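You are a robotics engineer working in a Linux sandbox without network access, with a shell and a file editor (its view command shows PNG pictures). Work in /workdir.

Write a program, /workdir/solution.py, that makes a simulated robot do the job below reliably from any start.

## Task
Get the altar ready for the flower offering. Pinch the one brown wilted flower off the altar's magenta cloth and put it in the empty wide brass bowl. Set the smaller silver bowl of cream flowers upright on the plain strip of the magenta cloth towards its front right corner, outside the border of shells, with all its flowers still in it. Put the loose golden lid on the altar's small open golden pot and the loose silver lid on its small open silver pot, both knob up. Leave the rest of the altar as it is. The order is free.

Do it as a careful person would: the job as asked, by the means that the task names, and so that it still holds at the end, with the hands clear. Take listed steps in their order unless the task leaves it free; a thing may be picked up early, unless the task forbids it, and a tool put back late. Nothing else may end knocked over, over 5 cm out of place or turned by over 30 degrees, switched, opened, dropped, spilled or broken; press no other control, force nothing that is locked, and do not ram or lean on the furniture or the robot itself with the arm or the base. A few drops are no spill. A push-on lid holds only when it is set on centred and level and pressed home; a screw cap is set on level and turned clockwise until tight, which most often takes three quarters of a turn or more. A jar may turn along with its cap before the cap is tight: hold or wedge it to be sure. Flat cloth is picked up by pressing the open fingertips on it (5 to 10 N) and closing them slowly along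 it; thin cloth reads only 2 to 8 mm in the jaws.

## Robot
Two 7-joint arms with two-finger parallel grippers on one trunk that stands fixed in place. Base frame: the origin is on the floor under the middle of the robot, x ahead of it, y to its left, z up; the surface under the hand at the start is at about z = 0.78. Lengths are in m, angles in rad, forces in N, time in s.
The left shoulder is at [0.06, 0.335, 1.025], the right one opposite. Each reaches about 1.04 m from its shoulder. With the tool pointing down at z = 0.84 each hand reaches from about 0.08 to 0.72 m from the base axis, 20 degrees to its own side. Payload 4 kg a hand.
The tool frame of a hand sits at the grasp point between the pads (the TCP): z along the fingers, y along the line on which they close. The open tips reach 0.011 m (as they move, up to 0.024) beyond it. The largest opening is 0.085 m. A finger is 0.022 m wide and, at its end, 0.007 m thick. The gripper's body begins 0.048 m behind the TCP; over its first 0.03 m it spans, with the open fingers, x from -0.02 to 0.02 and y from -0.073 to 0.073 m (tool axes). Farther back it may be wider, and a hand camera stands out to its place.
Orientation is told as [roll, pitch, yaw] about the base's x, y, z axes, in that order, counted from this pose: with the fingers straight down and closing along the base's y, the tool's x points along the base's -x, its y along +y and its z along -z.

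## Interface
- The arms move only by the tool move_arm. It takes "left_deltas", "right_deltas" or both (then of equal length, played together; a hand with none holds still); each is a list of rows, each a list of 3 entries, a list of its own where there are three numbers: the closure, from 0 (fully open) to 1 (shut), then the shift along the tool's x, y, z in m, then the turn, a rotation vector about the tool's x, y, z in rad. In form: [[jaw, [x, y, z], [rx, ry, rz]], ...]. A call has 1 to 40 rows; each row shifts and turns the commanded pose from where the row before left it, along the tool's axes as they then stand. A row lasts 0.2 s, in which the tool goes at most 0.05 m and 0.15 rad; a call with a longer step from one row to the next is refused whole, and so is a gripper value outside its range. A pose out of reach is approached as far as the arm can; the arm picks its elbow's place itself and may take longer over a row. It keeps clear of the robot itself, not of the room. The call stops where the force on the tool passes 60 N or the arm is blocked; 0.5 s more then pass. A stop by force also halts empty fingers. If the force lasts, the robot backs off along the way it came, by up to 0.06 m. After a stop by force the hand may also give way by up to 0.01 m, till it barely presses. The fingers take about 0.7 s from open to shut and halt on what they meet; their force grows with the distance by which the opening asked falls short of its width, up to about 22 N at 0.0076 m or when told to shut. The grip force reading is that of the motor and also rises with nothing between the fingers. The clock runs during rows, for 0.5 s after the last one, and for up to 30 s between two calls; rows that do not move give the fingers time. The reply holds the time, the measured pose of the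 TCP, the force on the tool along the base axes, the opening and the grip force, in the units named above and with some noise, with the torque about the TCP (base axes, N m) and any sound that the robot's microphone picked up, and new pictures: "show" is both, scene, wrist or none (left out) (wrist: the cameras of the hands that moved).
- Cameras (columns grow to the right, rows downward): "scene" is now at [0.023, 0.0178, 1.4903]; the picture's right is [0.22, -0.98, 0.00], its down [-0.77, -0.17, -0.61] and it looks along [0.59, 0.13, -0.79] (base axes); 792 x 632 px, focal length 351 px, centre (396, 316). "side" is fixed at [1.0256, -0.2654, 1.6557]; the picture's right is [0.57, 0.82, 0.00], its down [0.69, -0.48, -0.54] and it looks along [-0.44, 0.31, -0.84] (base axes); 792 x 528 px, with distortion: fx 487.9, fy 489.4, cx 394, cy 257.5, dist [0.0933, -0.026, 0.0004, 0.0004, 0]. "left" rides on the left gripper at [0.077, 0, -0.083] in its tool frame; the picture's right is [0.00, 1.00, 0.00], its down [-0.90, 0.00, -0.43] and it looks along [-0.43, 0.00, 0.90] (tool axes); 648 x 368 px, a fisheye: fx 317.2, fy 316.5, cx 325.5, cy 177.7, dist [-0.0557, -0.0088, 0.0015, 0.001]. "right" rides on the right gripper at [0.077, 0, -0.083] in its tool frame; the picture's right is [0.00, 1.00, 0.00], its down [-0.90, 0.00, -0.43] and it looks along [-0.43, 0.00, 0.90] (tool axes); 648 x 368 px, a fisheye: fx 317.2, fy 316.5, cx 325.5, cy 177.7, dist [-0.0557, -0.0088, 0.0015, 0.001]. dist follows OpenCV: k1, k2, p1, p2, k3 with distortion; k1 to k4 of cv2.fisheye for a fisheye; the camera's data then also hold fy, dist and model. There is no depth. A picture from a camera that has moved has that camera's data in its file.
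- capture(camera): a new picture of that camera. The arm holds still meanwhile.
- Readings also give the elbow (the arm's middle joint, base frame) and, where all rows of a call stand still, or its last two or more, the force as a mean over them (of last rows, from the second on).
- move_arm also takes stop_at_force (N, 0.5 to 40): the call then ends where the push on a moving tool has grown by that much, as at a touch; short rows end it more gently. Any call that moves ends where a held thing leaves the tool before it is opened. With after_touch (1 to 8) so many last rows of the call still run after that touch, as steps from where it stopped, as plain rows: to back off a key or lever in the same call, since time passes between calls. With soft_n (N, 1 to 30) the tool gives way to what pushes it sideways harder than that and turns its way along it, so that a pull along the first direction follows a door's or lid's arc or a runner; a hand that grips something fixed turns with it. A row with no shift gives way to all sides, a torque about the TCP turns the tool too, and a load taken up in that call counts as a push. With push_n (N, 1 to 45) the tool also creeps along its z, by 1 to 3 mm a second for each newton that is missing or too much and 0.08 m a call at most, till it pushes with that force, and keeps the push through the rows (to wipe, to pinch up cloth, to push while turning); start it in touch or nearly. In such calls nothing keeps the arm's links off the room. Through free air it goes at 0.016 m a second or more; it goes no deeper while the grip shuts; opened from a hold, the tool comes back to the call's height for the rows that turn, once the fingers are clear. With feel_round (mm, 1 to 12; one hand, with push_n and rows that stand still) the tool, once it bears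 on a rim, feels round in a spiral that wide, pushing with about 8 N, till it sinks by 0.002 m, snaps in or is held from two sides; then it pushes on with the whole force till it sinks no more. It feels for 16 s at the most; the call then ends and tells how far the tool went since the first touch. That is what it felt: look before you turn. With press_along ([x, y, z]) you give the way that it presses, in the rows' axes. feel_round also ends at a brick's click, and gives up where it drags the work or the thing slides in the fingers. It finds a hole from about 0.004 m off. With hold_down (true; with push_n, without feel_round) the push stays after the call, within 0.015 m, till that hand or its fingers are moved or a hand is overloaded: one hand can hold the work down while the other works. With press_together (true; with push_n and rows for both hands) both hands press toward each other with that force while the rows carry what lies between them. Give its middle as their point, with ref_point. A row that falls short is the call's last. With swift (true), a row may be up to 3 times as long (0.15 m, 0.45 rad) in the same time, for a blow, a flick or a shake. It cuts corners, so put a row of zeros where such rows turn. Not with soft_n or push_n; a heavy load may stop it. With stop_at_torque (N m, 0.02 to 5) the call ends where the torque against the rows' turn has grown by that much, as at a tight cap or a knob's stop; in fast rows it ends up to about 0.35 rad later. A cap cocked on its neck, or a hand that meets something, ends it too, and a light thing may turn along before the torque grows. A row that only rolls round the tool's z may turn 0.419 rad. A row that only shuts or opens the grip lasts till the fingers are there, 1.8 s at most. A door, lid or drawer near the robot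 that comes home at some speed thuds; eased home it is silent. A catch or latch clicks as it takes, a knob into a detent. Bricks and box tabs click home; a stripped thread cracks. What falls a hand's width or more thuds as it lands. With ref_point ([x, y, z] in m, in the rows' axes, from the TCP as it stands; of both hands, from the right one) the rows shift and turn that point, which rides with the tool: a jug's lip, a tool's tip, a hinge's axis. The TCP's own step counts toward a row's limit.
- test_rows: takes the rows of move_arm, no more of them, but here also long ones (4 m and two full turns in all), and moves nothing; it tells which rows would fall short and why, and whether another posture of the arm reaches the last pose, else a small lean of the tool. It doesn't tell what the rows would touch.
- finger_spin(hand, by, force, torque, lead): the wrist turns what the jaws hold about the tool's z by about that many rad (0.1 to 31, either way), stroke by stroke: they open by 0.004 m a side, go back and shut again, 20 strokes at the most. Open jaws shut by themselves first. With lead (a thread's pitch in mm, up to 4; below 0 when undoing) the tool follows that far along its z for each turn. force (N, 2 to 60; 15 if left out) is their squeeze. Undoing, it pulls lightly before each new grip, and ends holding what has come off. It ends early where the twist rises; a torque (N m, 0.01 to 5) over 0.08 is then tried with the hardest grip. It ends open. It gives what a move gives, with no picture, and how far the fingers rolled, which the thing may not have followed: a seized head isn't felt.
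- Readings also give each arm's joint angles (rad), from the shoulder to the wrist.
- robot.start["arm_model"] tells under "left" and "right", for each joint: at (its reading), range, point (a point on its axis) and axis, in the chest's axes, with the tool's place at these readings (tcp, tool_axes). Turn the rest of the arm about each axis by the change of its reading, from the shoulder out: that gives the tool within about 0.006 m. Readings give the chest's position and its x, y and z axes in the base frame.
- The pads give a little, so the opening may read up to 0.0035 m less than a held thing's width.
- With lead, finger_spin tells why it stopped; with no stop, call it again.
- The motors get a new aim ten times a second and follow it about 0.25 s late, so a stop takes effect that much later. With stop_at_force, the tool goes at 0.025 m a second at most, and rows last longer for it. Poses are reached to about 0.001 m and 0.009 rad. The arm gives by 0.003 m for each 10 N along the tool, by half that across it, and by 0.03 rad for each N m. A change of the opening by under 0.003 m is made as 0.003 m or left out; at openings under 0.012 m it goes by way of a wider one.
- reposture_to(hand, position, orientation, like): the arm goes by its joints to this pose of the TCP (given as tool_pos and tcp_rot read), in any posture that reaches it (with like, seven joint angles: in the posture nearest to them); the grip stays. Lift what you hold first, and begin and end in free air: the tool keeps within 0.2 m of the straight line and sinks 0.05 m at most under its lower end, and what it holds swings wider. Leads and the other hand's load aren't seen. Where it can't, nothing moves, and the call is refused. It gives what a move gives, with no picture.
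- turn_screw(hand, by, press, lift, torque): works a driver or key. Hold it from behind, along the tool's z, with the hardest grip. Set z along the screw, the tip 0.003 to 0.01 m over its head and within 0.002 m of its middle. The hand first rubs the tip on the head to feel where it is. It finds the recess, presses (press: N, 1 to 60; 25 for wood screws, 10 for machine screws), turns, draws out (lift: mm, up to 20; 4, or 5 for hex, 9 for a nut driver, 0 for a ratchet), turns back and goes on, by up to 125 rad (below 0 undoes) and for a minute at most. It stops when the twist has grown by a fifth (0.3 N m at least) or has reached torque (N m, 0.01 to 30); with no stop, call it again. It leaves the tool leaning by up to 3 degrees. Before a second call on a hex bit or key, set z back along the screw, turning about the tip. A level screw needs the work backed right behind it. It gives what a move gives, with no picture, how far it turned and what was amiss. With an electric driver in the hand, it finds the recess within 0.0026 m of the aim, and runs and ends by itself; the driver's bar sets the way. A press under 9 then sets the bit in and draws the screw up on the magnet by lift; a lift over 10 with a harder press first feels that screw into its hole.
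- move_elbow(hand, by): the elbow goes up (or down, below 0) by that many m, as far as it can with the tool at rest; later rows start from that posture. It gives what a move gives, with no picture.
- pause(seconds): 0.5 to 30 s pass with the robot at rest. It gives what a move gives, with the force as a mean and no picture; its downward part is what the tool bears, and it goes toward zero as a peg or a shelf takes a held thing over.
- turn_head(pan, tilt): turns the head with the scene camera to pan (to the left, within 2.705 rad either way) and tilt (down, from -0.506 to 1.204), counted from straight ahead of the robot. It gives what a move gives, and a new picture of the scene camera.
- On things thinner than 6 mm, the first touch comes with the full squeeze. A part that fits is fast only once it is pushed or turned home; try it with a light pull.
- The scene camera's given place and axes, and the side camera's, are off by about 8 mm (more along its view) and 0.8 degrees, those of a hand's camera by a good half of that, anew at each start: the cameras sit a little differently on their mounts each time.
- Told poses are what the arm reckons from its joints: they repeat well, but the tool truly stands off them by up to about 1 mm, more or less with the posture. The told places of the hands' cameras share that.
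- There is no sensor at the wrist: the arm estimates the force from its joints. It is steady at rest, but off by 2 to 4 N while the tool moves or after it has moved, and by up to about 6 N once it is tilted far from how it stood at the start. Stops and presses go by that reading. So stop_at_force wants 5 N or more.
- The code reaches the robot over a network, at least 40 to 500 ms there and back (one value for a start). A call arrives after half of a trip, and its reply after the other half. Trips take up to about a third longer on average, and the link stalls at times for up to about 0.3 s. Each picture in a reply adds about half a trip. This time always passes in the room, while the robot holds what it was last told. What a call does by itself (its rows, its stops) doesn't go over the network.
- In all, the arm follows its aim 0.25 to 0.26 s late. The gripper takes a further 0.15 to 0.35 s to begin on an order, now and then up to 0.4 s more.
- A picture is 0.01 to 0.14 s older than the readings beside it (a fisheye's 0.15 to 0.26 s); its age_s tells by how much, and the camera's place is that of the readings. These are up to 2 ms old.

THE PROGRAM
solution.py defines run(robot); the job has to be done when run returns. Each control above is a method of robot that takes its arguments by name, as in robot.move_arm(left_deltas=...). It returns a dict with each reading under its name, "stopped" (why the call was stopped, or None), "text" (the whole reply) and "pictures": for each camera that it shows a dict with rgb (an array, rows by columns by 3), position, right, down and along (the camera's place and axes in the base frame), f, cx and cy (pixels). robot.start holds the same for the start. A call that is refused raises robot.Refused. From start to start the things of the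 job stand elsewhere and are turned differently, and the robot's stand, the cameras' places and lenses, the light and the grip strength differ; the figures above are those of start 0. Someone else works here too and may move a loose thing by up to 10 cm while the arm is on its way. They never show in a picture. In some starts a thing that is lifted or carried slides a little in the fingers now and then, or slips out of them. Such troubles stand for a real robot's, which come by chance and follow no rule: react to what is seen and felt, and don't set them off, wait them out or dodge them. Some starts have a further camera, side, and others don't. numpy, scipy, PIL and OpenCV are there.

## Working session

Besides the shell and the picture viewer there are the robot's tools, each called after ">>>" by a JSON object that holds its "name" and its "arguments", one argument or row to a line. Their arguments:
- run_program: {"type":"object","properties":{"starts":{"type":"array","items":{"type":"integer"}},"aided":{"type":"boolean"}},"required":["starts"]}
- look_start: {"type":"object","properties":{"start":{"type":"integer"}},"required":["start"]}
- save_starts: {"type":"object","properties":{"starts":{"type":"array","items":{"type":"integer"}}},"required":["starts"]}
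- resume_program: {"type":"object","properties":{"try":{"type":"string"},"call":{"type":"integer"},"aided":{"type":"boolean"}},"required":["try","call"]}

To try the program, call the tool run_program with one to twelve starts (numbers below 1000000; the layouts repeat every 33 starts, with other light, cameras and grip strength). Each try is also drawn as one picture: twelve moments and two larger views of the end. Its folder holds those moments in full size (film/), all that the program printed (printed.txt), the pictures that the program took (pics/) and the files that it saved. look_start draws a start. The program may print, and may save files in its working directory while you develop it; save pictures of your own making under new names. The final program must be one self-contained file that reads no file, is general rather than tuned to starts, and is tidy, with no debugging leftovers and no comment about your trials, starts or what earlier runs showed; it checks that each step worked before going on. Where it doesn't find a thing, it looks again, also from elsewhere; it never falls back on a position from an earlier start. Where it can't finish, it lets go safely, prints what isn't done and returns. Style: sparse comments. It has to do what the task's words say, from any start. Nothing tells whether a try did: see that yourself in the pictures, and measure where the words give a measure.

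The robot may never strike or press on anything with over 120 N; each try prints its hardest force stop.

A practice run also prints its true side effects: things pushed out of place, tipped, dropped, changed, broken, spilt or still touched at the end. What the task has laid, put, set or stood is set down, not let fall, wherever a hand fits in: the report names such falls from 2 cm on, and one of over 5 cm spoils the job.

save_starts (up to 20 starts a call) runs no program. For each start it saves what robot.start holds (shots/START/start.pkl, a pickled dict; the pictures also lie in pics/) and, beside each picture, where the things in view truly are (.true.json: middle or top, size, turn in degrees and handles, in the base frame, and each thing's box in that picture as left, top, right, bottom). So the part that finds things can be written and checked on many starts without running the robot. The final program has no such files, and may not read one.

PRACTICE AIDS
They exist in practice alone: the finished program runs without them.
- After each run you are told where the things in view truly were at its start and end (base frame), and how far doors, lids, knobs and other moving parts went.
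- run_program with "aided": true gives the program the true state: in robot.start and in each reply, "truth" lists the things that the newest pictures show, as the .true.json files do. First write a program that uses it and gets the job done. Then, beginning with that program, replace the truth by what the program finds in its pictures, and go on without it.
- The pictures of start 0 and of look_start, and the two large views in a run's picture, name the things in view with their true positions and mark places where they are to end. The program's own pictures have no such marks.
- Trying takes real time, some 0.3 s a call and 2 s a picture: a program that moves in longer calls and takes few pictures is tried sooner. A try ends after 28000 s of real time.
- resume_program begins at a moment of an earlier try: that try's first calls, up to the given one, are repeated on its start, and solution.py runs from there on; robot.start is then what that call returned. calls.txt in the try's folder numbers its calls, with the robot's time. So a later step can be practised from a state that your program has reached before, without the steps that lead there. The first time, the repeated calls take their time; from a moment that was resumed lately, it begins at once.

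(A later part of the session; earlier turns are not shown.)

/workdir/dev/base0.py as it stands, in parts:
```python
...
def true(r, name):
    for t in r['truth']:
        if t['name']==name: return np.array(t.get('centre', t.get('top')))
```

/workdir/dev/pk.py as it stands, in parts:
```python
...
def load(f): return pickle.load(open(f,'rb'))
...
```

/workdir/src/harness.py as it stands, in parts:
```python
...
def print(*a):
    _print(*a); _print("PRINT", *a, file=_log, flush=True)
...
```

```bash
cd /workdir && cat src/b_view.py src/c_find.py; ls dev/keep/225; ls
```

```text
# ---------------------------------------------------------------- pictures

class View:
    """A picture with its camera's geometry; a hand's picture also knows what the fingers hide."""

    def __init__(self, picture, mount=np.zeros(6), tool=None):
        axes = Rotation.from_matrix(np.column_stack([picture[k] for k in ("right", "down", "along")])).as_matrix()
        self.picture, self.tool = picture, tool
        self.rgb = picture["rgb"].astype(np.float32)
        self.position = picture["position"] + axes @ mount[:3]
        self.axes = axes @ Rotation.from_rotvec(mount[3:6]).as_matrix()
        self.focal = np.array([picture["f"], picture.get("fy", picture["f"])])
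        self.centre = np.array([picture["cx"], picture["cy"]])

    def _radius(self, angle):
        if self.picture.get("model") == "fisheye":
            return angle * np.polyval([*self.picture["dist"][::-1], 1.0], angle ** 2)
        return np.tan(np.minimum(angle, 1.4))

    def project(self, points):
        local = (np.asarray(points) - self.position) @ self.axes
        off = np.hypot(local[..., 0], local[..., 1]) + 1e-12
        scale = self._radius(np.arctan2(off, local[..., 2])) / off
        return self.centre + self.focal * local[..., :2] * scale[..., None]

    def on_plane(self, pixels, z):
        flat = (np.asarray(pixels) - self.centre) / self.focal
        off = np.linalg.norm(flat, axis=-1, keepdims=True) + 1e-12
        angles = np.linspace(0.0, 1.3, 1000)
        angle = np.interp(off, self._radius(angles), angles)
        rays = np.concatenate([flat / off * np.sin(angle), np.cos(angle)], axis=-1) @ self.axes.T
        return self.position + rays * (z - self.position[2]) / rays[..., 2:]

    def _behind_fingers(self, points):
        tcp, axes, opening = self.tool
        eye, local = (self.position - tcp) @ axes, (points - tcp) @ axes
        tip = tip_length(opening) + 0.001
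        hidden = np.zeros(points.shape[:-1], bool)
        for x, front in ((0.021, -0.012), (0.012, tip), (0.0, tip), (-0.012, tip)):
            share = (eye[0] - x) / np.maximum(eye[0] - local[..., 0], 1e-6)
            y = np.abs(eye[1] + share * (local[..., 1] - eye[1]))
            z = eye[2] + share * (local[..., 2] - eye[2])
            inner = opening / 2 - 0.002 + np.minimum(z + 0.018, 0.0)
            outer = opening / 2 + 0.009 + 0.55 * (tip - z)
            hidden |= (share < 1) & (z < front) & (y > inner) & (y < outer)
        return hidden

    def sample(self, points):
        """The colours at a grid of points, and which of these are in sight."""
        pixels = self.project(points).astype(np.float32)
        u, v = pixels[..., 0], pixels[..., 1]
        rows, columns = self.rgb.shape[:2]
        seen = (u > 1) & (u < columns - 2) & (v > 1) & (v < rows - 2)
        if self.tool is not None:
            seen &= np.linalg.norm((pixels - self.centre) / self.focal, axis=-1) < 0.97
            seen &= ~self._behind_fingers(points)
        return cv2.remap(self.rgb, u, v, cv2.INTER_CUBIC).clip(0), seen


class Plan:
    """A view redrawn to scale, as seen from above, on the level plane through a point."""

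    def __init__(self, view, middle, reach, step):
        self.middle, self.step, self.half = np.asarray(middle, float), step, int(round(reach / step))
        self.points = self.place(*np.indices((2 * self.half + 1,) * 2))
        self.rgb, self.seen = view.sample(self.points)

    def place(self, row, column):
        row, column = np.asarray(row, float), np.asarray(column, float)
        return self.middle + self.step * np.stack([self.half - row, self.half - column, 0 * row], axis=-1)


def matching_spots(first, second):
    """Pairs of places in two plans that show the same patch of texture."""
    patch, play = 16, 24
    textures = []
    for plan in (first, second):
        grey = plan.rgb.mean(axis=2)
        textures.append(cv2.GaussianBlur(grey, (0, 0), 1) - cv2.GaussianBlur(grey, (0, 0), 5))
    shared = ndimage.minimum_filter(first.seen & second.seen, 2 * patch + 5)
    span = patch + play
    pairs = []
    for i in range(span, len(shared) - span, patch):
        for j in range(span, len(shared) - span, patch):
            if not shared[i, j]:
                continue
            fit = cv2.matchTemplate(textures[1][i - span:i + span + 1, j - span:j + span + 1],
                                    textures[0][i - patch:i + patch + 1, j - patch:j + patch + 1],
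                                    cv2.TM_CCOEFF_NORMED)
            _, best, _, (x, y) = cv2.minMaxLoc(fit)
            if best < 0.6 or not (0 < x < 2 * play and 0 < y < 2 * play):
                continue
            peak = fit[y - 1:y + 2, x - 1:x + 2]
            slope = np.array([peak[2, 1] - peak[0, 1], peak[1, 2] - peak[1, 0]]) / 2
            mixed = (peak[2, 0] + peak[0, 2] - peak[2, 2] - peak[0, 0]) / 4
            curve = np.array([[2 * best - peak[2, 1] - peak[0, 1], mixed], [mixed, 2 * best - peak[1, 2] - peak[1, 0]]])
            if np.linalg.eigvalsh(curve)[0] > 0.03:
                di, dj = np.array([y, x]) - play + np.linalg.solve(curve, slope)
                pairs.append((first.place(i, j), second.place(i + di, j + dj)))
    return np.array(pairs).reshape(-1, 2, 3)


def fit_mount(views, spot):
    """The shift and turn of a hand's camera that make its views of the counter agree, or None."""
    plans = [Plan(view, spot, 0.24, 0.001) for view in views]
    links = []
    for a in range(len(views)):
        for b in range(a):
            pairs = matching_spots(plans[a], plans[b])
            links.append((a, b, views[a].project(pairs[:, 0]), views[b].project(pairs[:, 1])))

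    def misfit(mount):
        moved = [View(view.picture, mount) for view in views]
        gaps = [moved[a].on_plane(pa, COUNTER) - moved[b].on_plane(pb, COUNTER) for a, b, pa, pb in links]
        return np.concatenate([np.concatenate(gaps)[:, :2].ravel() / 0.0005, mount / 0.008])

    fit = least_squares(misfit, np.zeros(6), loss="soft_l1", x_scale=0.001)
    fit = least_squares(misfit, fit.x, loss="cauchy", x_scale=0.001)
    return fit.x if np.sum(np.abs(fit.fun) < 2) > 100 else None


# ---------------------------------------------------------------- finding things

def anywhere(points):
    return np.ones(points.shape[:-1], bool)


def tints(rgb):
    """How red and how yellow colours are, whatever their brightness."""
    red, green, blue = np.moveaxis(np.log(rgb + 12), -1, 0)
    return red - green, green - blue


def is_cloth(rgb):
    red, yellow = tints(rgb)
    return (red > 0.55) & (yellow < -0.2)


def find_edges(plan):
    """A plan's edges as complex numbers, no longer than one, at twice the angle of their normals."""
    shades = np.log(cv2.GaussianBlur(plan.rgb, (0, 0), 0.8) + 20)
    slopes = cv2.Sobel(shades, -1, 1, 0) + 1j * cv2.Sobel(shades, -1, 0, 1)
    edges = (slopes ** 2).sum(axis=2) + 6 * (slopes[..., 0] - slopes[..., 2]) ** 2
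    seen = ndimage.minimum_filter(plan.seen, 3)
    return edges * seen / (np.abs(edges) + 0.05), seen


def roundness(plan, radius):
    """For each place on a plan, how much of a circle round it runs along edges."""
    edges, seen = find_edges(plan)
    span = np.arange(-int(radius / plan.step) - 3, int(radius / plan.step) + 4)
    around = span[None, :] + 1j * span[:, None]
    ring = np.exp(-(np.abs(around) - radius / plan.step) ** 2)
    ring /= ring.sum()
    along = fftconvolve(edges, ring * np.exp(-2j * np.angle(around)), "same").real
    return along / np.maximum(fftconvolve(seen, ring, "same"), 0.7)


def unroll(view, foot, radii, heights):
    """The colours on circles about an upright axis, by angle and circle, and which are in sight."""
    angles = np.linspace(0, 2 * np.pi, 72, endpoint=False)[:, None]
    circles = np.broadcast_arrays(radii * np.cos(angles), radii * np.sin(angles), heights)
    return view.sample(foot + np.stack(circles, axis=-1))


def symmetry(view, name, foot):
    """How sharply the circles of a round thing line up about this foot."""
    shape = SHAPES[name]
    radii = np.arange(shape.inner - 0.003, shape.radius + 0.003, 0.0005)
    rgb, seen = unroll(view, foot, radii, shape.rim + shape.slope * np.maximum(shape.radius - radii, 0))
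    steps = np.diff(np.log(rgb + 20), axis=1) * (seen[:, 1:] & seen[:, :-1])[..., None]
    return np.sum(np.mean(steps, axis=0) ** 2) + 4 * np.sum(np.mean(steps[..., 0] - steps[..., 2], axis=0) ** 2)


def seam_darkness(view, name, foot):
    """How plainly a thin dark line runs round the rim of a thing with this foot."""
    rgb, _ = unroll(view, foot, SHAPES[name].radius + np.array([-0.0007, 0.0003, 0.0013]), SHAPES[name].rim)
    shades = np.log(rgb + 20).mean(axis=2)
    return np.mean(np.clip(shades[:, ::2] - shades[:, 1:2], 0.0, 0.1))


def best_near(point, merit, millimetres=3):
    """The place of greatest merit on the level round a point."""
    for step, count in ((0.001, millimetres), (0.0004, 1), (0.00015, 1)):
        span = step * np.arange(-count, count + 1)
        point = max((point + [x, y, 0.0] for x in span for y in span), key=merit)
    return point


def knob_darkness(view, knob):
    """How much darker a ball at this place is than what is seen round it."""
    across = np.linalg.svd((knob - view.position)[None])[2][1:]
    angles = np.linspace(0, 2 * np.pi, 24, endpoint=False)
    spokes = np.column_stack([np.cos(angles), np.sin(angles)]) @ across
    rgb, _ = view.sample(knob + KNOB_RADIUS * np.array([0.6, 0.8, 1.2, 1.4])[:, None, None] * spokes)
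    shades = np.log(rgb + 20).mean(axis=2)
    return float(np.mean(np.minimum(shades[2:].mean(axis=0) - shades[:2].mean(axis=0), 0.4)))


def find_round(view, name, middle, reach, allowed=anywhere, least=0.6):
    """The merit and the foot of the likeliest sighting of a round thing that stands on this level, or None."""
    shape = SHAPES[name]
    radius = shape.inner if name.endswith("pot") else shape.radius
    plan = Plan(view, middle + shape.rim * UP, reach + shape.radius, 0.001 if radius < 0.03 else 0.0015)
    score = roundness(plan, radius) * allowed(plan.points)
    score *= np.linalg.norm(plan.points - plan.middle, axis=-1) < reach
    sightings = []
    for row, column in np.argwhere((score == ndimage.maximum_filter(score, 15)) & (score > least - 0.2)):
        foot, merit = at_height(plan.points[row, column], middle[2]), score[row, column]
        inside, seen_inside = unroll(view, foot, np.linspace(0.2, 0.85, 8) * radius, shape.rim)
        around, seen_around = unroll(view, foot, shape.radius + np.array([0.005, 0.008, 0.011]), shape.rim)
        if min(seen_inside.mean(), seen_around.mean()) < 0.4:
            continue
        colour = tints(np.median(inside[seen_inside], axis=0))
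        if tints(np.median(around[seen_around], axis=0))[1] > 0.45:
            continue
        if not all(low < tint < high for tint, (low, high) in zip(colour, TINTS[name])):
            continue
        if name == "golden lid" and foot[2] == SEAT:
            foot = best_near(foot, partial(seam_darkness, view, name), 10)
        else:
            foot = best_near(foot, partial(symmetry, view, name))
        if name == "silver lid":
            merit += knob_darkness(view, find_knob(view, foot)) - 0.28
        if merit > least:
            sightings.append((merit, foot))
    return max(sightings, key=lambda sighting: sighting[0], default=None)


def find_fallen(views, name, middle, reach, likelihood):
    """The rim's middle and the axis's heading and lean for a lid that is tipped or half under the cloth, or None."""
    shape, angles = SHAPES[name], np.linspace(0, 2 * np.pi, 24, endpoint=False)
    low, high = (0.3, 2.5) if name == "golden lid" else (-2.5, 0.3)
    maps = []
    for view in views:
        plan = Plan(view, middle, reach + 0.06, 0.001)
        plan.seen &= ~is_cloth(plan.rgb)
        yellow = tints(cv2.GaussianBlur(plan.rgb, (0, 0), 3))[1]
        maps.append((view.position - middle, (low < yellow) & (yellow < high) | ~plan.seen, *find_edges(plan)))

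    def cells(eye, points):
        rays = points - middle - eye
        return np.moveaxis(plan.half - (eye[:2] - rays[..., :2] * eye[2] / rays[..., 2:]) / plan.step, -1, 0)

    def read(values, places):
        return values[tuple(np.clip(np.round(places).astype(int), 0, len(values) - 1))]

    def fit(places, heading, lean):
        axes = Rotation.from_euler("yz", [lean, heading]).as_matrix()
        rim = shape.radius * np.column_stack([np.cos(angles), np.sin(angles)]) @ axes[:, :2].T
        centres = places + max(rim[:, 2].max(), shape.rim) * UP
        along = in_sight = 0.0
        for eye, metal, edges, seen in maps:
            rays, ring = centres - middle - eye, cells(eye, centres[:, None] + rim)
            facing = np.minimum(np.abs(rays @ axes[:, 2]) / np.linalg.norm(rays, axis=1) / 0.4, 1.0) ** 2
            down, right = np.roll(ring, 1, axis=2) - np.roll(ring, -1, axis=2)
            match = (read(edges, ring) * np.exp(2j * np.arctan2(right, down))).real.mean(axis=1)
            along = along + facing * match * read(metal, cells(eye, centres))
            in_sight = in_sight + facing * read(seen, ring).mean(axis=1)
        merits = along / np.maximum(in_sight, 1.6) * likelihood(places)
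        return merits.max(), centres[merits.argmax()], heading, lean

    def best_round(place, extent, step, poses):
        places = Plan(views[0], at_height(place, middle[2]), extent, step).points.reshape(-1, 3)
        return max((fit(places, *pose) for pose in poses), key=lambda sighting: sighting[0])

    _, centre, heading, lean = best_round(middle, reach, 0.002, [(0.0, 0.0), *((a, TIPPED[name]) for a in angles)])
    nearby = [(heading + turn, lean) for turn in np.linspace(-0.2, 0.2, 9)]
    merit, centre, heading, lean = best_round(centre, 0.002, 0.0005, nearby)
    if name == "silver lid":
        stem = Rotation.from_euler("yz", [lean, heading]).apply((shape.height - shape.rim - KNOB_RADIUS) * UP)
        merit += max(np.mean([knob_darkness(view, centre + stem) for view in views]), 0.0)
    return (centre, heading, lean) if merit > SURE else None


def find_knob(view, foot):
    """Where the silver lid's dark ball is."""
    return best_near(foot + (SHAPES["silver lid"].height - KNOB_RADIUS) * UP, lambda knob: knob_darkness(view, knob))


def outline_middle(view, name, foot):
    """The foot under the middle of a bright thing's outline, which need not be quite round or level."""
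    radii = SHAPES[name].radius + np.arange(-0.005, 0.007, 0.0002)
    rgb, _ = unroll(view, foot, radii, SHAPES[name].rim)
    slopes = ndimage.gaussian_filter1d(np.log(rgb[..., 1] + 20), 3, order=1, mode="nearest")
    edge = 1000 * (radii[np.argmin(slopes, axis=1)] - SHAPES[name].radius)
    angles = np.linspace(0, 2 * np.pi, len(edge), endpoint=False)
    waves = np.column_stack([wave(order * angles) for order in (1, 2, 0) for wave in (np.cos, np.sin)])[:, :5]
    fit = np.zeros(5)
    for loss in ("soft_l1", "cauchy"):
        fit = least_squares(lambda terms: np.append(waves @ terms - edge, terms[2:4]), fit, loss=loss, f_scale=0.3).x
    return foot + at_height(fit / 1000, 0.0)


def held_foot(view, name, foot):
    """Where the foot of a held thing is in the tool's axes, going by the part of its rim that shows."""
    tcp, axes, _ = view.tool
    across = np.linspace(-2.0, 2.0, 9)
    weights = across * np.exp(-across ** 2)

    def contrast(place):
        rgb, seen = unroll(view, place, SHAPES[name].radius + 0.0003 + 0.001 * across, SHAPES[name].rim)
        steps = np.linalg.norm(weights @ np.log(rgb[seen.all(axis=1)] + 20), axis=-1)
        between_jaws = abs((place - tcp) @ axes[:, 1]) < 0.003
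        return between_jaws * np.sum(np.sqrt(steps)) / max(len(steps), 16)

    place = best_near(tcp + axes @ foot, contrast, 8)
    return axes.T @ (place - tcp) if contrast(place) > 0.6 else foot


def find_flower(view, middle, reach, allowed):
    """The merit and the place of the likeliest lone brown patch of a flower's size on this level, or None."""
    plan = Plan(view, middle + SHAPES["wilted flower"].rim * UP, reach + 0.02, 0.001)
    yellow = tints(cv2.GaussianBlur(plan.rgb, (0, 0), 0.7))[1]
    distance = np.hypot(*np.mgrid[-15:16, -15:16])
    around = cv2.dilate(cv2.GaussianBlur(yellow, (0, 0), 1.5), ((distance > 13.5) & (distance < 15)).astype(np.uint8))
    score = cv2.filter2D(yellow, -1, (distance < 9) / np.sum(distance < 9)) - around
    score *= ndimage.minimum_filter(plan.seen, 21) & allowed(plan.points)
    score *= np.linalg.norm(plan.points - plan.middle, axis=-1) < reach
    row, column = np.unravel_index(np.argmax(score), score.shape)
    if score[row, column] < (0.12 if middle[2] == CLOTH else 0.07):
        return None
    close = np.linalg.norm(plan.points - plan.points[row, column], axis=-1) < 0.0135
    petals = close & (yellow > around[row, column] + score[row, column])
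    (x, y), _ = cv2.minEnclosingCircle(np.float32(1000 * plan.points[petals][:, :2]))
    return score[row, column], np.array([x / 1000, y / 1000, middle[2]])


def find_petals(view, middle, reach, allowed=anywhere, least=0.26):
    """The merit and the place of the plainest star of six brown petals on this level, or None."""
    plan = Plan(view, middle + SHAPES["wilted flower"].rim * UP, reach + 0.008, 0.0008)
    shades = np.log(plan.rgb + 20)
    shades = np.dstack([shades, shades[..., 0] - shades[..., 2]])
    around = plan.step * (np.arange(-10, 11) + 1j * np.arange(-10, 11)[:, None])
    ring = (np.abs(around) > 0.005) & (np.abs(around) < 0.0081)

    def mean(values, weights):
        return fftconvolve(values, weights[..., None] / np.abs(weights).sum(), "same", axes=(0, 1))

    sixfold = 2 * np.sum(np.abs(mean(shades, ring * np.exp(6j * np.angle(around)))) ** 2, axis=-1)
    score = sixfold / (np.sum(mean(shades ** 2, ring) - mean(shades, ring) ** 2, axis=-1) + 0.006)
    score *= mean(shades[..., 3:], np.abs(around) < 0.004)[..., 0] > 0.22
    score *= ndimage.minimum_filter(plan.seen, 13, mode="constant") & allowed(plan.points)
    score *= np.linalg.norm(plan.points - plan.middle, axis=-1) < reach
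    best = np.unravel_index(np.argmax(score), score.shape)
    return (score[best], at_height(plan.points[best], middle[2])) if score[best] > least else None


def find_altar(view):
    """The altar's top as a block, from the outline of its cloth, or None."""
    plan = Plan(view, [0.85, 0.0, CLOTH], 0.55, 0.002)
    cloth = is_cloth(cv2.GaussianBlur(plan.rgb, (0, 0), 1)) & plan.seen
    labels, _ = ndimage.label(ndimage.binary_opening(cloth, iterations=2))
    sizes = np.bincount(labels.ravel())[1:]
    if sizes.max(initial=0) * plan.step ** 2 < 0.03:
        return None
    cloth = labels == 1 + np.argmax(sizes)
    down, right = np.gradient(ndimage.gaussian_filter(cloth.astype(float), 4))
    yaw = np.angle(np.sum((down + 1j * right) ** 4)) / 4
    x, y = (plan.points[cloth][:, :2] @ turn2d(yaw)).T

    def edge(values, along):
        lines = np.round((along - along.min()) / 0.01).astype(int)
        return np.percentile(ndimage.maximum(values, lines, np.unique(lines)), 60)

    front, left, right = -edge(-x, y), edge(y, x), -edge(-y, x)
    front += DRAPE * max(front - view.position[0], 0.0) / (view.position[2] - CLOTH)
    if left - right < 0.4:
        return None
    return Block((0.0, 0.0), CLOTH, yaw=yaw).beside((front, front + ALTAR_DEPTH), (right, left), CLOTH)


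def find_border(view, altar, known):
    """The square of shells, and whatever stands on the plain strips beside it but the known things, as blocks."""
    step, (deep, wide) = 0.002, altar.half
    xs, ys = np.arange(0.004 - deep, deep - 0.02, step), np.arange(0.008 - wide, wide - 0.008, step)
    points = np.array([[altar.place(x, y, CLOTH + 0.003) for y in ys] for x in xs])
    rgb, seen = view.sample(points)
    covered = ~is_cloth(rgb) & seen

    def span(values, shares):
        labels, _ = ndimage.label(ndimage.binary_closing(shares > 0.45, iterations=3))
        run = values[labels == 1 + np.argmax(np.bincount(labels, minlength=2)[1:])]
        if len(run) * step < 0.2:
            raise Setback("the border of shells is not in sight")
        return run[0] - 0.004, run[-1] + 0.004

    right, left = span(ys, covered.sum(axis=0) / np.maximum(seen.sum(axis=0), 1))
    front, _ = span(xs, covered[:, (ys > right) & (ys < left)].mean(axis=1))
    covered[:, (ys > right - 0.004) & (ys < left + 0.004)] = False
    for block in known:
        covered &= block.distance(points) > 0.006
    labels, _ = ndimage.label(ndimage.binary_opening(covered, iterations=6))
    ornaments = [altar.beside(xs[rows][[0, -1]], ys[columns][[0, -1]], CLOTH + 0.072)
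                 for rows, columns in ndimage.find_objects(labels)]
    return altar.beside((front, deep), (right, left), CLOTH + 0.012), ornaments


000_right.json
000_right.png
011_right.json
011_right.png
015_right.json
015_right.png
018_right.json
018_right.png
022_right.json
022_right.png
026_right.json
026_right.png
030_right.json
030_right.png
033_right.json
033_right.png
037_right.json
037_right.png
063_right.json
063_right.png
070_right.json
070_right.png
074_right.json
074_right.png
090_right.json
090_right.png
093_right.json
093_right.png
102_right.json
102_right.png
114_right.json
114_right.png
__pycache__
dev
keep
log.txt
pics
runs
shots
solution.py
src
start0
```

```bash
cd /workdir && ls runs | tail -20; ls runs/*225* 2>/dev/null; for d in runs/*225*; do cat $d/printed.txt; sed -n 55,75p $d/calls.txt; done; cat dev/lg2.sh; cat src/dropbowl.py; cat src/harness.py
```

```text
035_start42
035_start43
036_start34
036_start36
036_start44
036_start46
036_start49
036_start52
037_start219
037_start220
037_start221
037_start223
037_start224
037_start225
037_start226
037_start227
037_start228
037_start229
037_start230
037_start238
calls.txt
film
film.png
pics
printed.txt
solution.py
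the flower bowl slipped out of the fingers
The altar is ready.
55 92.8 s pause
56 93.0 s capture
57 95.1 s move_arm
58 96.2 s pause
59 96.4 s capture
60 97.7 s move_arm
61 101.0 s move_arm
62 103.5 s move_arm
63 106.4 s move_arm
64 107.6 s pause
65 108.7 s pause
66 109.8 s pause
67 111.0 s pause
68 112.7 s move_arm
69 114.3 s move_arm
70 116.3 s move_arm
71 117.4 s pause
72 117.6 s capture
73 120.0 s move_arm
74 121.1 s pause
75 121.3 s capture
#!/bin/bash
# usage: lg2.sh run pattern count : compact log from the first match on
awk -v p="$2" '$0~p{f=1} f' /workdir/runs/$1/log.txt | sed -e 's/stopped in row \([0-9]*\) ([a-z]* hand): the force on the tool changed.*/TOUCH \1/' -e 's/ jasmine//;s/ turmeric//;s/ kumkum//;s/follow<//;s/, / /g;s/<attempt//;s/<carry_out//' -e 's/[a-z]* hand out of reach approached as far as the arm can/SHORT/' | grep -v "VIEW\|S .* None$" | cut -c1-210 | head -$3


# ===== emulated bowl drops (development only) =====
_PENDING = ["flower bowl"]
_play0 = Arm._play
def _play_drop(self, poses, **options):
    if self.load and self.load.name in _PENDING and "travel" in [f.function for f in _inspect.stack()[:5]]:
        _PENDING.remove(self.load.name)
        rng = np.random.default_rng(int(abs(self.robot.start["right_tool_pos"][0]) * 1e4 + abs(self.robot.start["left_tool_pos"][1]) * 1e8))
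        want = rng.uniform(0.055, 0.09)
        poses = [self.aim, *poses]
        hs = [(t + a @ self.load.foot)[2] - COUNTER for t, a in poses]
        want = min(want, max(hs) - 1e-4)
        k = next(i for i, g in enumerate(hs) if g > want)
        _play0(self, poses[1:k] + [between(poses[k - 1], poses[k], (want - hs[k - 1]) / (hs[k] - hs[k - 1]))])
        width = self.width
        self.grip(0.08)
        print("(emulated drop)", self.load.name, np.round(self.tcp, 3), round(want, 3))
        self.grip(width)
        self.halted = True
        return False
    return _play0(self, poses, **options)
Arm._play = _play_drop
_init3 = Job.__init__
def _init4(self, robot):
    _init3(self, robot); self.undone = self.undone[:2]
Job.__init__ = _init4
_cal = Job.calibrate
def _cal2(self, arm):
    if arm is self.left: raise Impasse("(right side only)")
    _cal(self, arm)
Job.calibrate = _cal2


# ================= development harness =================
import pickle as _pickle, inspect as _inspect, time as _time
_NAMES = {"wilted flower": "wilted jasmine flower", "brass bowl": "brass offering bowl", "flower bowl": "small flower bowl",
          "golden lid": "golden turmeric pot lid", "silver lid": "silver kumkum pot lid",
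          "golden pot": "golden turmeric pot", "silver pot": "silver kumkum pot"}
_S = dict(truth=None, n=0, calls=0, last={})
_log = open("log.txt", "w")
_print = print
def print(*a):
    _print(*a); _print("PRINT", *a, file=_log, flush=True)
def _where():
    return [f.function for f in _inspect.stack()[2:12] if f.function in dir(Job) + dir(Arm) and not f.function.startswith("_")]
class _Spy:
    def __init__(s, robot):
        s._r = robot; s.start = robot.start; s.Refused = robot.Refused
        s._see(robot.start)
    def _see(s, r):
        if r.get("truth") is None: return
        _S["truth"] = r["truth"]
        for t in r["truth"]:
            if t["name"] == "magenta cloth": _S["goal"] = np.array(t["top"])
            if t["name"] in _NAMES.values():
                v = (t["centre"], t["tilt"], t["foot_top_z"])
                if _S["last"].get(t["name"]) != v: _print("      T", t["name"], *v, file=_log)
                _S["last"][t["name"]] = v
    def __getattr__(s, k):
        def call(**kw):
            r = getattr(s._r, k)(**kw); _S["calls"] += 1
            h = "left" if "left_deltas" in kw else "right" if "right_deltas" in kw else kw.get("hand")
            if h and k != "test_rows":
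                extra = [l for l in r["text"].split("\n") if not l.startswith(("left_", "right_", "clock", "chest", "head", "left joints", "right joints"))]
                _print(_S["calls"], r["clock"], "<".join(_where()[:3]), h[0], len(kw.get(h + "_deltas", [])), r[h + "_tool_pos"], "w", r[h + "_opening"], "g", r[h + "_grip_force"],
                       "F", r[h + "_wrist_force"], "q", np.round(r[h + "_joint angles"], 1).tolist(), " | ".join(extra)[:170], file=_log, flush=True)
            s._see(r)
            return r
        return call
def _keep(view, hand):
    w = _where()
    _pickle.dump(dict(picture=view.picture, tool=view.tool, hand=hand, truth=_S["truth"], last=dict(_S["last"]), goal=_S.get("goal"), where=w, call=_S["calls"],
                      mount=_S.get(hand, np.zeros(6)), places=dict(_S["job"].places)), open("v%03d.pkl" % _S["n"], "wb"))
    _print("   VIEW", _S["n"], hand, "<".join(w[:3]), file=_log, flush=True)
    view.truth = _S["truth"]; _S["n"] += 1
    return view
_look, _head, _init, _run, _set_down = Arm.look, Job.head_view, Job.__init__, run, Job.set_down
def _look2(self):
    _S[self.hand] = self.mount
    return _keep(_look(self), self.hand)
def _init2(self, robot):
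    _S["job"] = self; _init(self, robot)
Arm.look, Job.__init__ = _look2, _init2
def _traced(f):
    def g(view, *a, **k):
        r = f(view, *a, **k)
        name = a[0] if isinstance(a[0], str) else "wilted flower"
        t = _S["last"].get(_NAMES.get(name))
        if f.__name__ == "held_foot": _print("     H", name, np.round(a[1] * 1000, 1), np.round(r * 1000, 1), file=_log)
        elif r: _print("     S", name, round(r[0], 2), np.round(r[1], 4), "err", t and np.round((r[1] - t[0])[:2] * 1000, 1), file=_log)
        elif "survey" not in _where(): _print("     S", name, None, file=_log)
        return r
    return g
find_round, find_flower, held_foot = _traced(find_round), _traced(find_flower), _traced(held_foot)
Job.head_view = lambda self, *a: _keep(_head(self, *a), "scene")
def run(robot):
    _run(_Spy(robot))
    _print("CPU", _time.process_time(), "mounts", np.round(_S["job"].left.mount * 1000, 1), np.round(_S["job"].right.mount * 1000, 1), file=_log, flush=True)
    L = {k: _S["last"].get(n) for k, n in _NAMES.items()}
    if all(L.values()):
        print("END", *[f"{m} off {apart(L[m + ' lid'][0], L[m + ' pot'][0]) * 1000:.0f} z {L[m + ' lid'][0][2]} tilt {L[m + ' lid'][1]};" for m in ("golden", "silver")],
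              f"flower off {apart(L['wilted flower'][0], L['brass bowl'][0]) * 1000:.0f}; bowl off {apart(L['flower bowl'][0], _S['goal']) * 1000:.0f} tilt {L['flower bowl'][1]}")

_petals = find_petals
def find_petals(view, middle, reach, *a, **k):
    r = _petals(view, middle, reach, *a, **k)
    t = _S["last"].get(_NAMES["wilted flower"])
    _print("     P", round(reach, 3), r and (round(float(r[0]), 2), t and np.round((r[1] - t[0])[:2] * 1000, 1)), file=_log)
    return r

_fallen = find_fallen
_untwist = Arm.untwist
def untwist(self, *a):
    print("(untwist)", np.round(self.joints, 1)); _untwist(self, *a)
Arm.untwist = untwist
def find_fallen(views, name, *a):
    r = _fallen(views, name, *a)
    _print("     F", name, len(views), r and (np.round(r[0], 4), np.round(r[1:], 2)), _S["last"].get(_NAMES[name]), file=_log)
    return r
```

```bash
cd /workdir && ls -la runs/037_start225/film runs/037_start225/pics | head -70
```

```text
runs/037_start225/film:
total 2948
drwxr-xr-x 2 agent agent   4096 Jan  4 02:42 .
drwxr-xr-x 4 agent agent   4096 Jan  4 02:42 ..
-rw-r--r-- 1 agent agent 264064 Jan  1  1970 00_0s.png
-rw-r--r-- 1 agent agent 265843 Jan  1  1970 01_13s.png
-rw-r--r-- 1 agent agent 242292 Jan  1  1970 02_26s.png
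-rw-r--r-- 1 agent agent 245516 Jan  1  1970 03_53s.png
-rw-r--r-- 1 agent agent 245121 Jan  1  1970 04_72s.png
-rw-r--r-- 1 agent agent 242157 Jan  1  1970 05_90s.png
-rw-r--r-- 1 agent agent 242857 Jan  1  1970 06_110s.png
-rw-r--r-- 1 agent agent 243036 Jan  1  1970 07_129s.png
-rw-r--r-- 1 agent agent 242577 Jan  1  1970 08_160s.png
-rw-r--r-- 1 agent agent 244108 Jan  1  1970 09_199s.png
-rw-r--r-- 1 agent agent 244898 Jan  1  1970 10_235s.png
-rw-r--r-- 1 agent agent 266052 Jan  1  1970 11_266s.png

runs/037_start225/pics:
total 12040
drwxr-xr-x 2 agent agent   4096 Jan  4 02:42 .
drwxr-xr-x 4 agent agent   4096 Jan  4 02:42 ..
-rw-r--r-- 1 agent agent    270 Jan  1  1970 000_left.json
-rw-r--r-- 1 agent agent 313688 Jan  1  1970 000_left.png
-rw-r--r-- 1 agent agent    268 Jan  1  1970 000_right.json
-rw-r--r-- 1 agent agent 305191 Jan  1  1970 000_right.png
-rw-r--r-- 1 agent agent    198 Jan  1  1970 000_scene.json
-rw-r--r-- 1 agent agent 733256 Jan  1  1970 000_scene.png
-rw-r--r-- 1 agent agent    275 Jan  1  1970 000_side.json
-rw-r--r-- 1 agent agent 496525 Jan  1  1970 000_side.png
-rw-r--r-- 1 agent agent    194 Jan  1  1970 005_scene.json
-rw-r--r-- 1 agent agent 734520 Jan  1  1970 005_scene.png
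-rw-r--r-- 1 agent agent    194 Jan  1  1970 006_scene.json
-rw-r--r-- 1 agent agent 734231 Jan  1  1970 006_scene.png
-rw-r--r-- 1 agent agent    277 Jan  1  1970 011_right.json
-rw-r--r-- 1 agent agent 309144 Jan  1  1970 011_right.png
-rw-r--r-- 1 agent agent    277 Jan  1  1970 015_right.json
-rw-r--r-- 1 agent agent 313968 Jan  1  1970 015_right.png
-rw-r--r-- 1 agent agent    277 Jan  1  1970 018_right.json
-rw-r--r-- 1 agent agent 329572 Jan  1  1970 018_right.png
-rw-r--r-- 1 agent agent    273 Jan  1  1970 022_right.json
-rw-r--r-- 1 agent agent 310176 Jan  1  1970 022_right.png
-rw-r--r-- 1 agent agent    275 Jan  1  1970 026_right.json
-rw-r--r-- 1 agent agent 345541 Jan  1  1970 026_right.png
-rw-r--r-- 1 agent agent    276 Jan  1  1970 030_right.json
-rw-r--r-- 1 agent agent 309398 Jan  1  1970 030_right.png
-rw-r--r-- 1 agent agent    273 Jan  1  1970 033_right.json
-rw-r--r-- 1 agent agent 317069 Jan  1  1970 033_right.png
-rw-r--r-- 1 agent agent    277 Jan  1  1970 037_right.json
-rw-r--r-- 1 agent agent 322495 Jan  1  1970 037_right.png
-rw-r--r-- 1 agent agent    277 Jan  1  1970 063_right.json
-rw-r--r-- 1 agent agent 297198 Jan  1  1970 063_right.png
-rw-r--r-- 1 agent agent    280 Jan  1  1970 070_right.json
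-rw-r--r-- 1 agent agent 298063 Jan  1  1970 070_right.png
-rw-r--r-- 1 agent agent    279 Jan  1  1970 074_right.json
-rw-r--r-- 1 agent agent 319491 Jan  1  1970 074_right.png
-rw-r--r-- 1 agent agent    270 Jan  1  1970 090_right.json
-rw-r--r-- 1 agent agent 315084 Jan  1  1970 090_right.png
-rw-r--r-- 1 agent agent    278 Jan  1  1970 093_right.json
-rw-r--r-- 1 agent agent 306841 Jan  1  1970 093_right.png
-rw-r--r-- 1 agent agent    279 Jan  1  1970 102_right.json
-rw-r--r-- 1 agent agent 340817 Jan  1  1970 102_right.png
-rw-r--r-- 1 agent agent    277 Jan  1  1970 114_right.json
-rw-r--r-- 1 agent agent 341552 Jan  1  1970 114_right.png
-rw-r--r-- 1 agent agent    273 Jan  1  1970 121_left.json
-rw-r--r-- 1 agent agent 302909 Jan  1  1970 121_left.png
-rw-r--r-- 1 agent agent    278 Jan  1  1970 125_left.json
-rw-r--r-- 1 agent agent 295841 Jan  1  1970 125_left.png
-rw-r--r-- 1 agent agent    277 Jan  1  1970 128_left.json
-rw-r--r-- 1 agent agent 302441 Jan  1  1970 128_left.png
-rw-r--r-- 1 agent agent    277 Jan  1  1970 132_left.json
```

View /workdir/runs/037_start225/film.png

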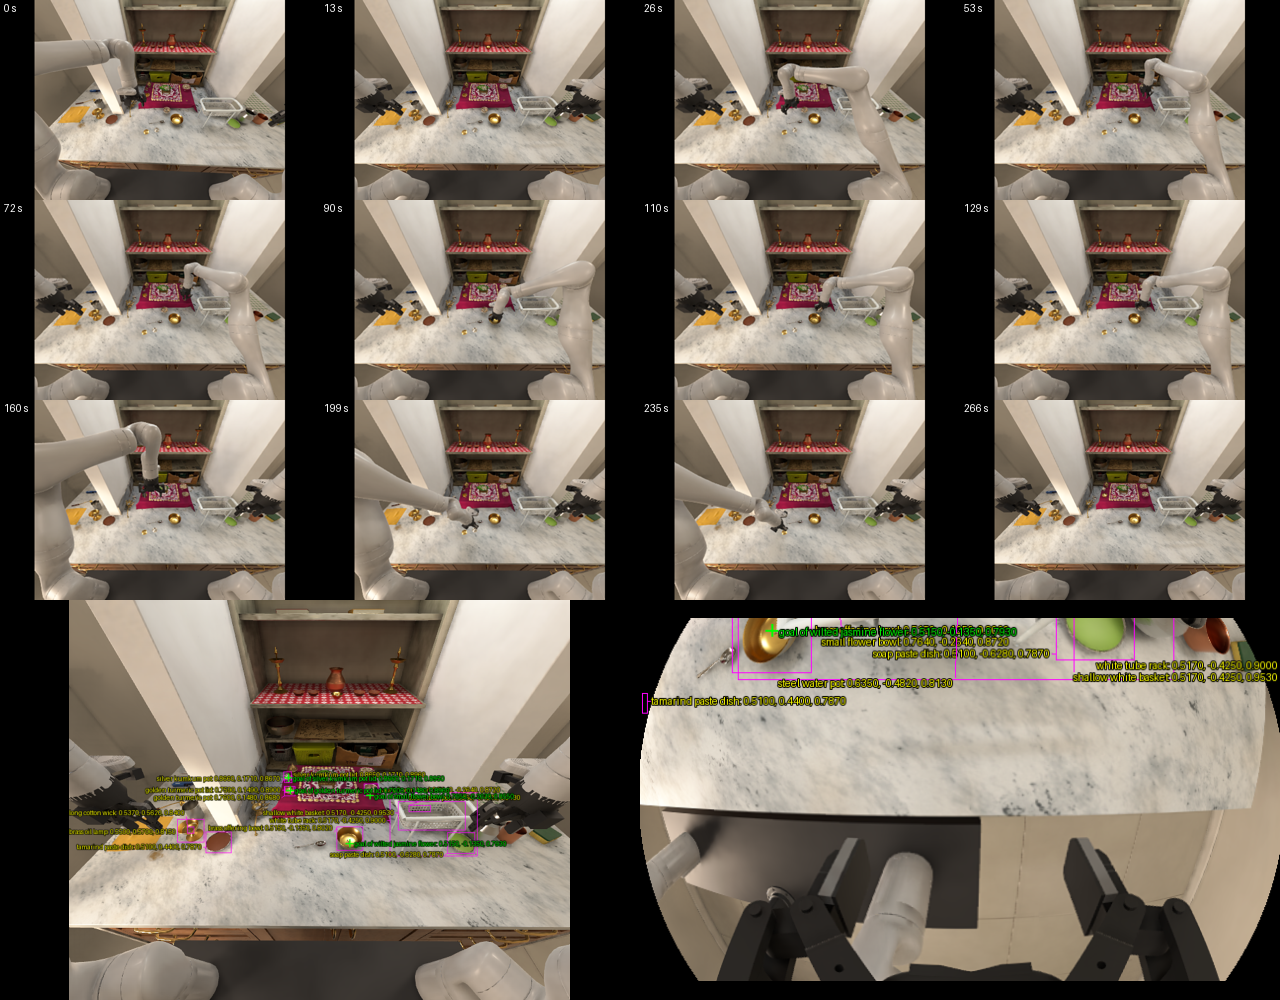

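```bash
cd /workdir && cat > dev/bowlzoom.py <<'E'
import sys, json, glob, numpy as np, cv2
from PIL import Image
sys.path.insert(0,'/workdir')
import solution as S
d=sys.argv[1]; ims=[]
for n in sys.argv[2:]:
    im=np.array(Image.open(f'{d}/{n}_right.png').convert('RGB'))
    ims.append(cv2.resize(im,None,fx=1.5,fy=1.5,interpolation=cv2.INTER_CUBIC))
while len(ims)%2: ims.append(ims[0]*0)
Image.fromarray(np.vstack([np.hstack(ims[i:i+2]) for i in range(0,len(ims),2)])).save('/workdir/dev/bz.png')
E
python3 dev/bowlzoom.py dev/keep/225 074 090 093 102 114; cat runs/037_start225/calls.txt | sed -n 55,100p | tr '\n' ';'; cat dev/keep/225/074_right.json; cat dev/keep/225/093_right.json
```

```text
55 92.8 s pause;56 93.0 s capture;57 95.1 s move_arm;58 96.2 s pause;59 96.4 s capture;60 97.7 s move_arm;61 101.0 s move_arm;62 103.5 s move_arm;63 106.4 s move_arm;64 107.6 s pause;65 108.7 s pause;66 109.8 s pause;67 111.0 s pause;68 112.7 s move_arm;69 114.3 s move_arm;70 116.3 s move_arm;71 117.4 s pause;72 117.6 s capture;73 120.0 s move_arm;74 121.1 s pause;75 121.3 s capture;76 122.6 s move_arm;77 125.9 s move_arm;78 128.0 s move_arm;79 129.5 s move_arm;80 132.3 s move_arm;81 133.4 s pause;82 133.6 s capture;83 135.0 s move_arm;84 136.1 s move_arm;85 139.8 s move_arm;86 141.0 s pause;87 142.2 s pause;88 143.3 s pause;89 144.9 s move_arm;90 146.6 s move_arm;91 147.7 s pause;92 147.8 s capture;93 151.6 s move_arm;94 155.3 s move_arm;95 160.2 s move_arm;96 164.6 s move_arm;97 165.7 s pause;98 165.8 s capture;99 169.5 s move_arm;100 170.7 s pause;{"position": [0.6725, -0.0357, 0.9557], "right": [0.2918, -0.9565, 0.0014], "down": [-0.9148, -0.2786, 0.2924], "along": [-0.2793, -0.0867, -0.9562], "f": 317.2, "cx": 325.5, "cy": 177.7, "fy": 316.5, "dist": [-0.0557, -0.0088, 0.0015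, 0.001], "model": "fisheye", "age_s": 0.172}{"position": [0.6877, -0.1904, 0.9555], "right": [0.066, -0.9978, -0.0021], "down": [-0.954, -0.0637, 0.2931], "along": [-0.2926, -0.0173, -0.9561], "f": 317.2, "cx": 325.5, "cy": 177.7, "fy": 316.5, "dist": [-0.0557, -0.0088, 0.0015, 0.001], "model": "fisheye", "age_s": 0.182}
```

View /workdir/dev/bz.png

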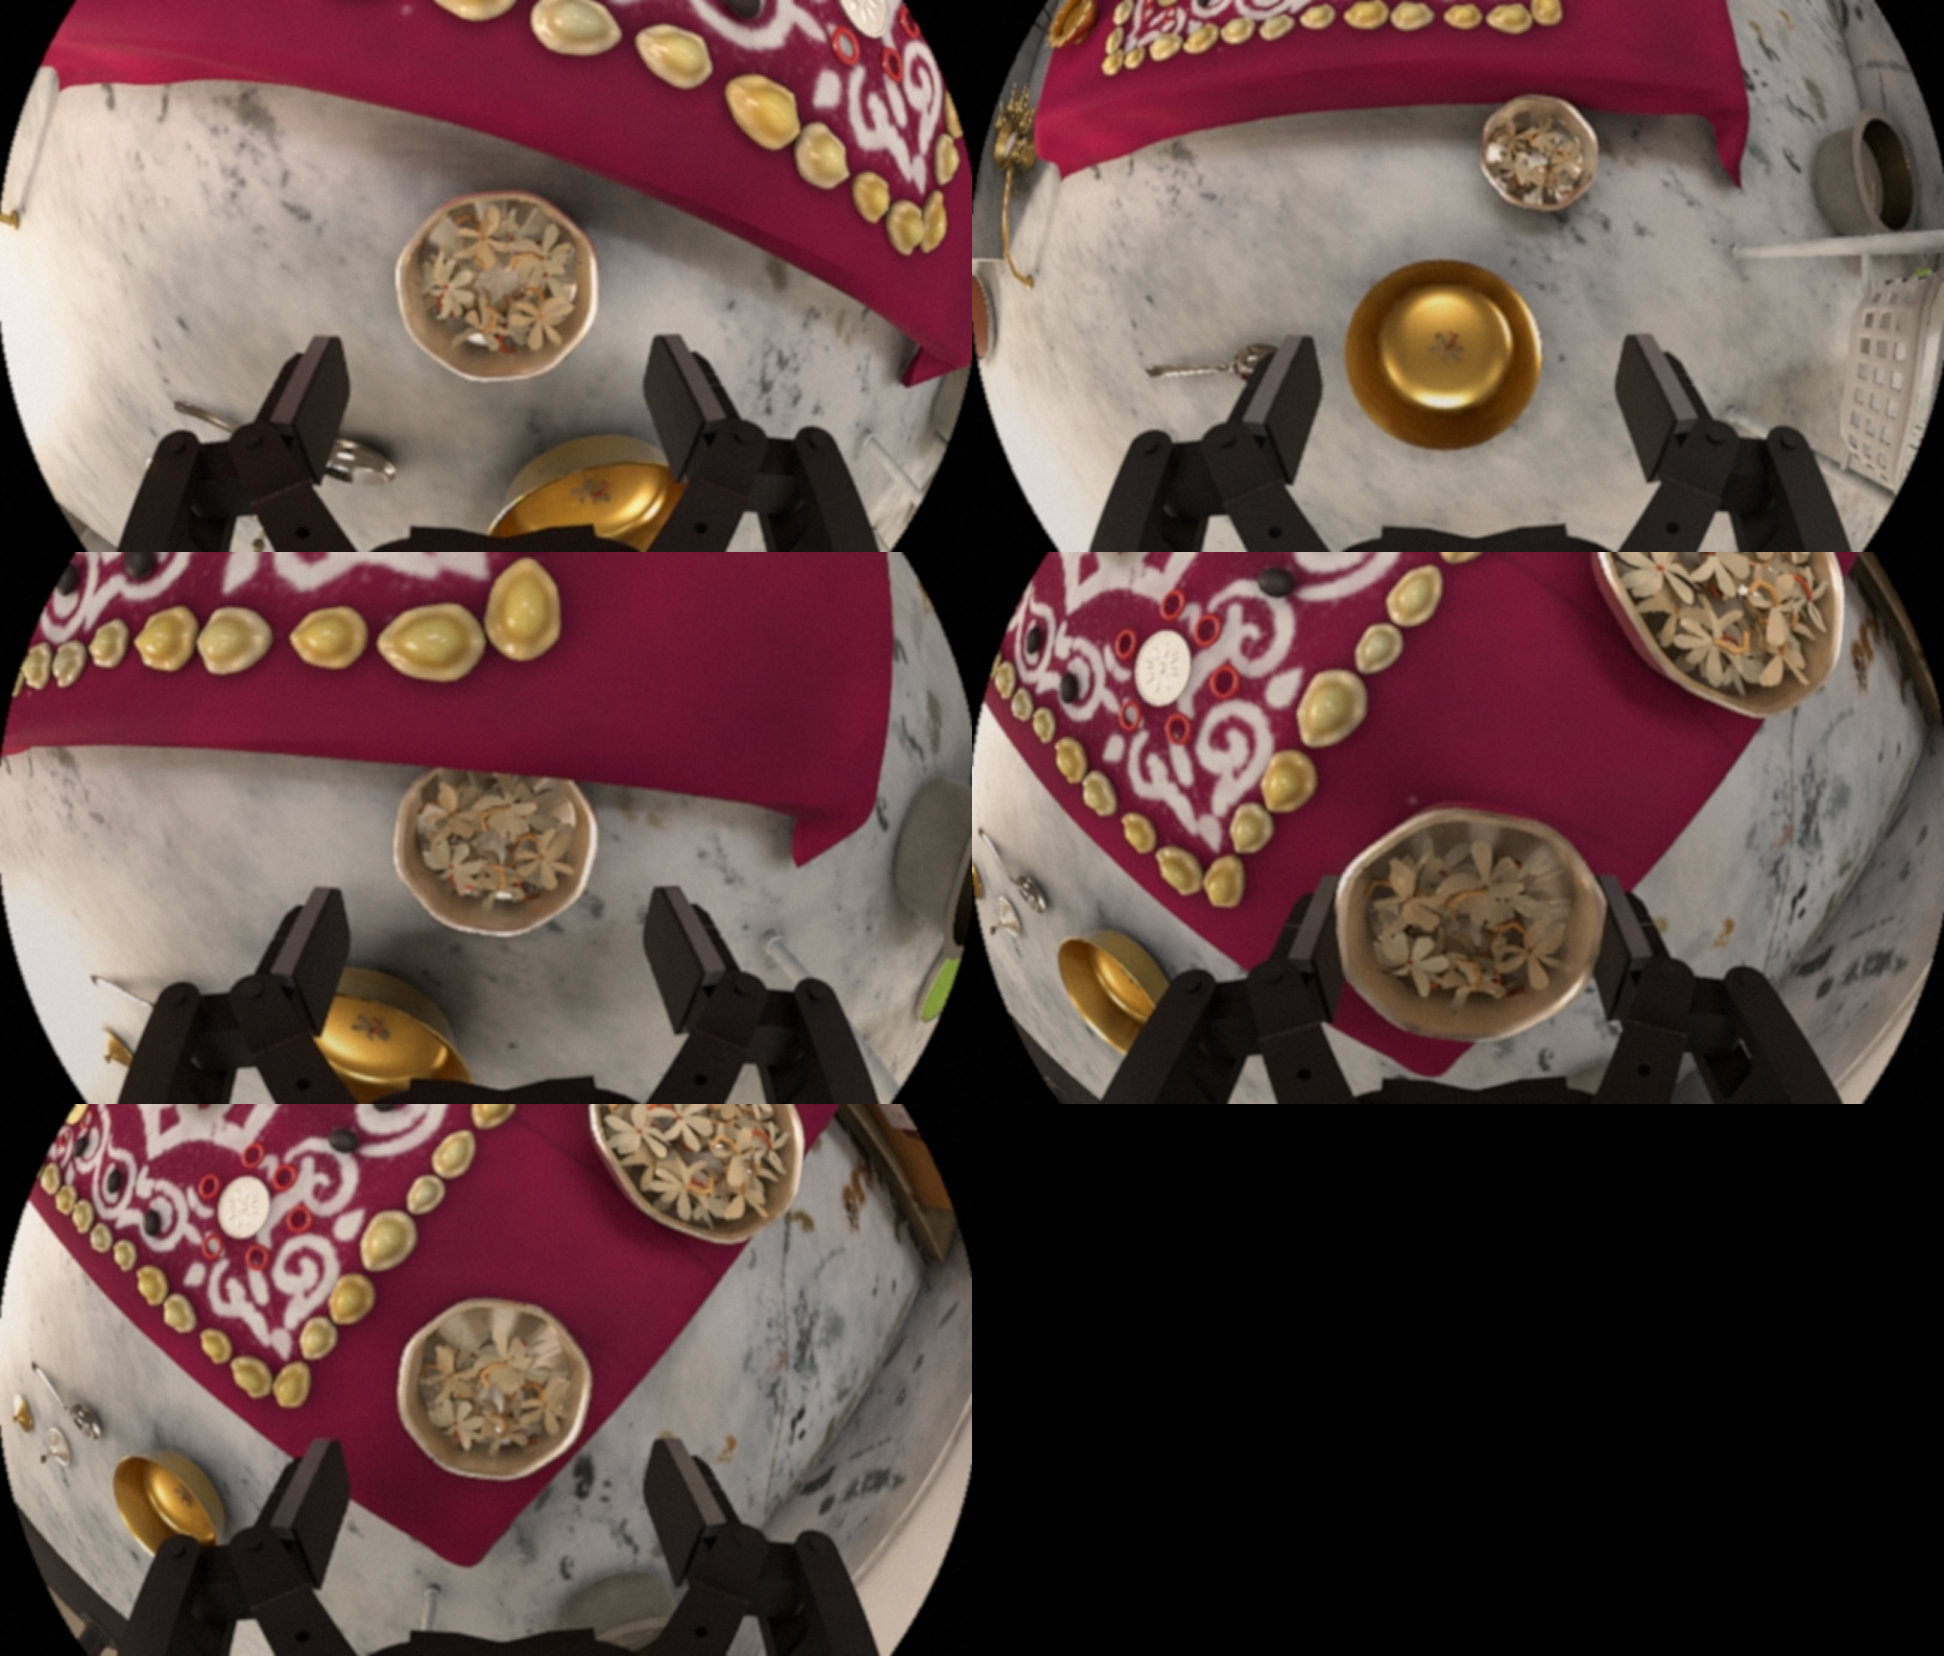

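```bash
cd /workdir && f=$(ls shots/*/pics/*.true.json shots/*/*.true.json 2>/dev/null | head -40); python3 - <<'E'
import json,glob
names={}
for f in glob.glob('/workdir/shots/**/*.true.json',recursive=True):
    d=json.load(open(f))
    for t in (d if isinstance(d,list) else d.get('things',[])):
        names[t['name']]=names.get(t['name'],0)+1
print(names)
E
ls runs | sed 's/_start.*//' | uniq -c | tail -15; grep -l "flower bowl slipped" runs/*/printed.txt
```

```text
{'wilted jasmine flower': 160, 'brass offering bowl': 160, 'small flower bowl': 160, 'magenta cloth': 160, 'golden turmeric pot lid': 160, 'golden turmeric pot': 160, 'silver kumkum pot lid': 160, 'silver kumkum pot': 160, 'white tube rack': 160, 'shallow white basket': 160, 'cream jasmine flower': 96, 'teaspoon': 132, 'cowrie shell': 496, 'soap paste dish': 64, 'steel water jug': 44, 'oiled cotton wick': 60, 'tamarind paste dish': 12, 'camphor lump': 8, 'five-wick brass lamp': 8, 'steel water pot': 12}
      6 023
      6 024
     10 025
     10 026
      1 027
      1 028
      4 029
      6 030
     11 031
     11 032
      6 033
      4 034
      6 035
      6 036
     12 037
runs/022_start12/printed.txt
runs/024_start27/printed.txt
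runs/024_start29/printed.txt
runs/030_start30/printed.txt
runs/030_start31/printed.txt
runs/030_start32/printed.txt
runs/030_start33/printed.txt
runs/030_start35/printed.txt
runs/030_start37/printed.txt
runs/037_start219/printed.txt
runs/037_start225/printed.txt
```

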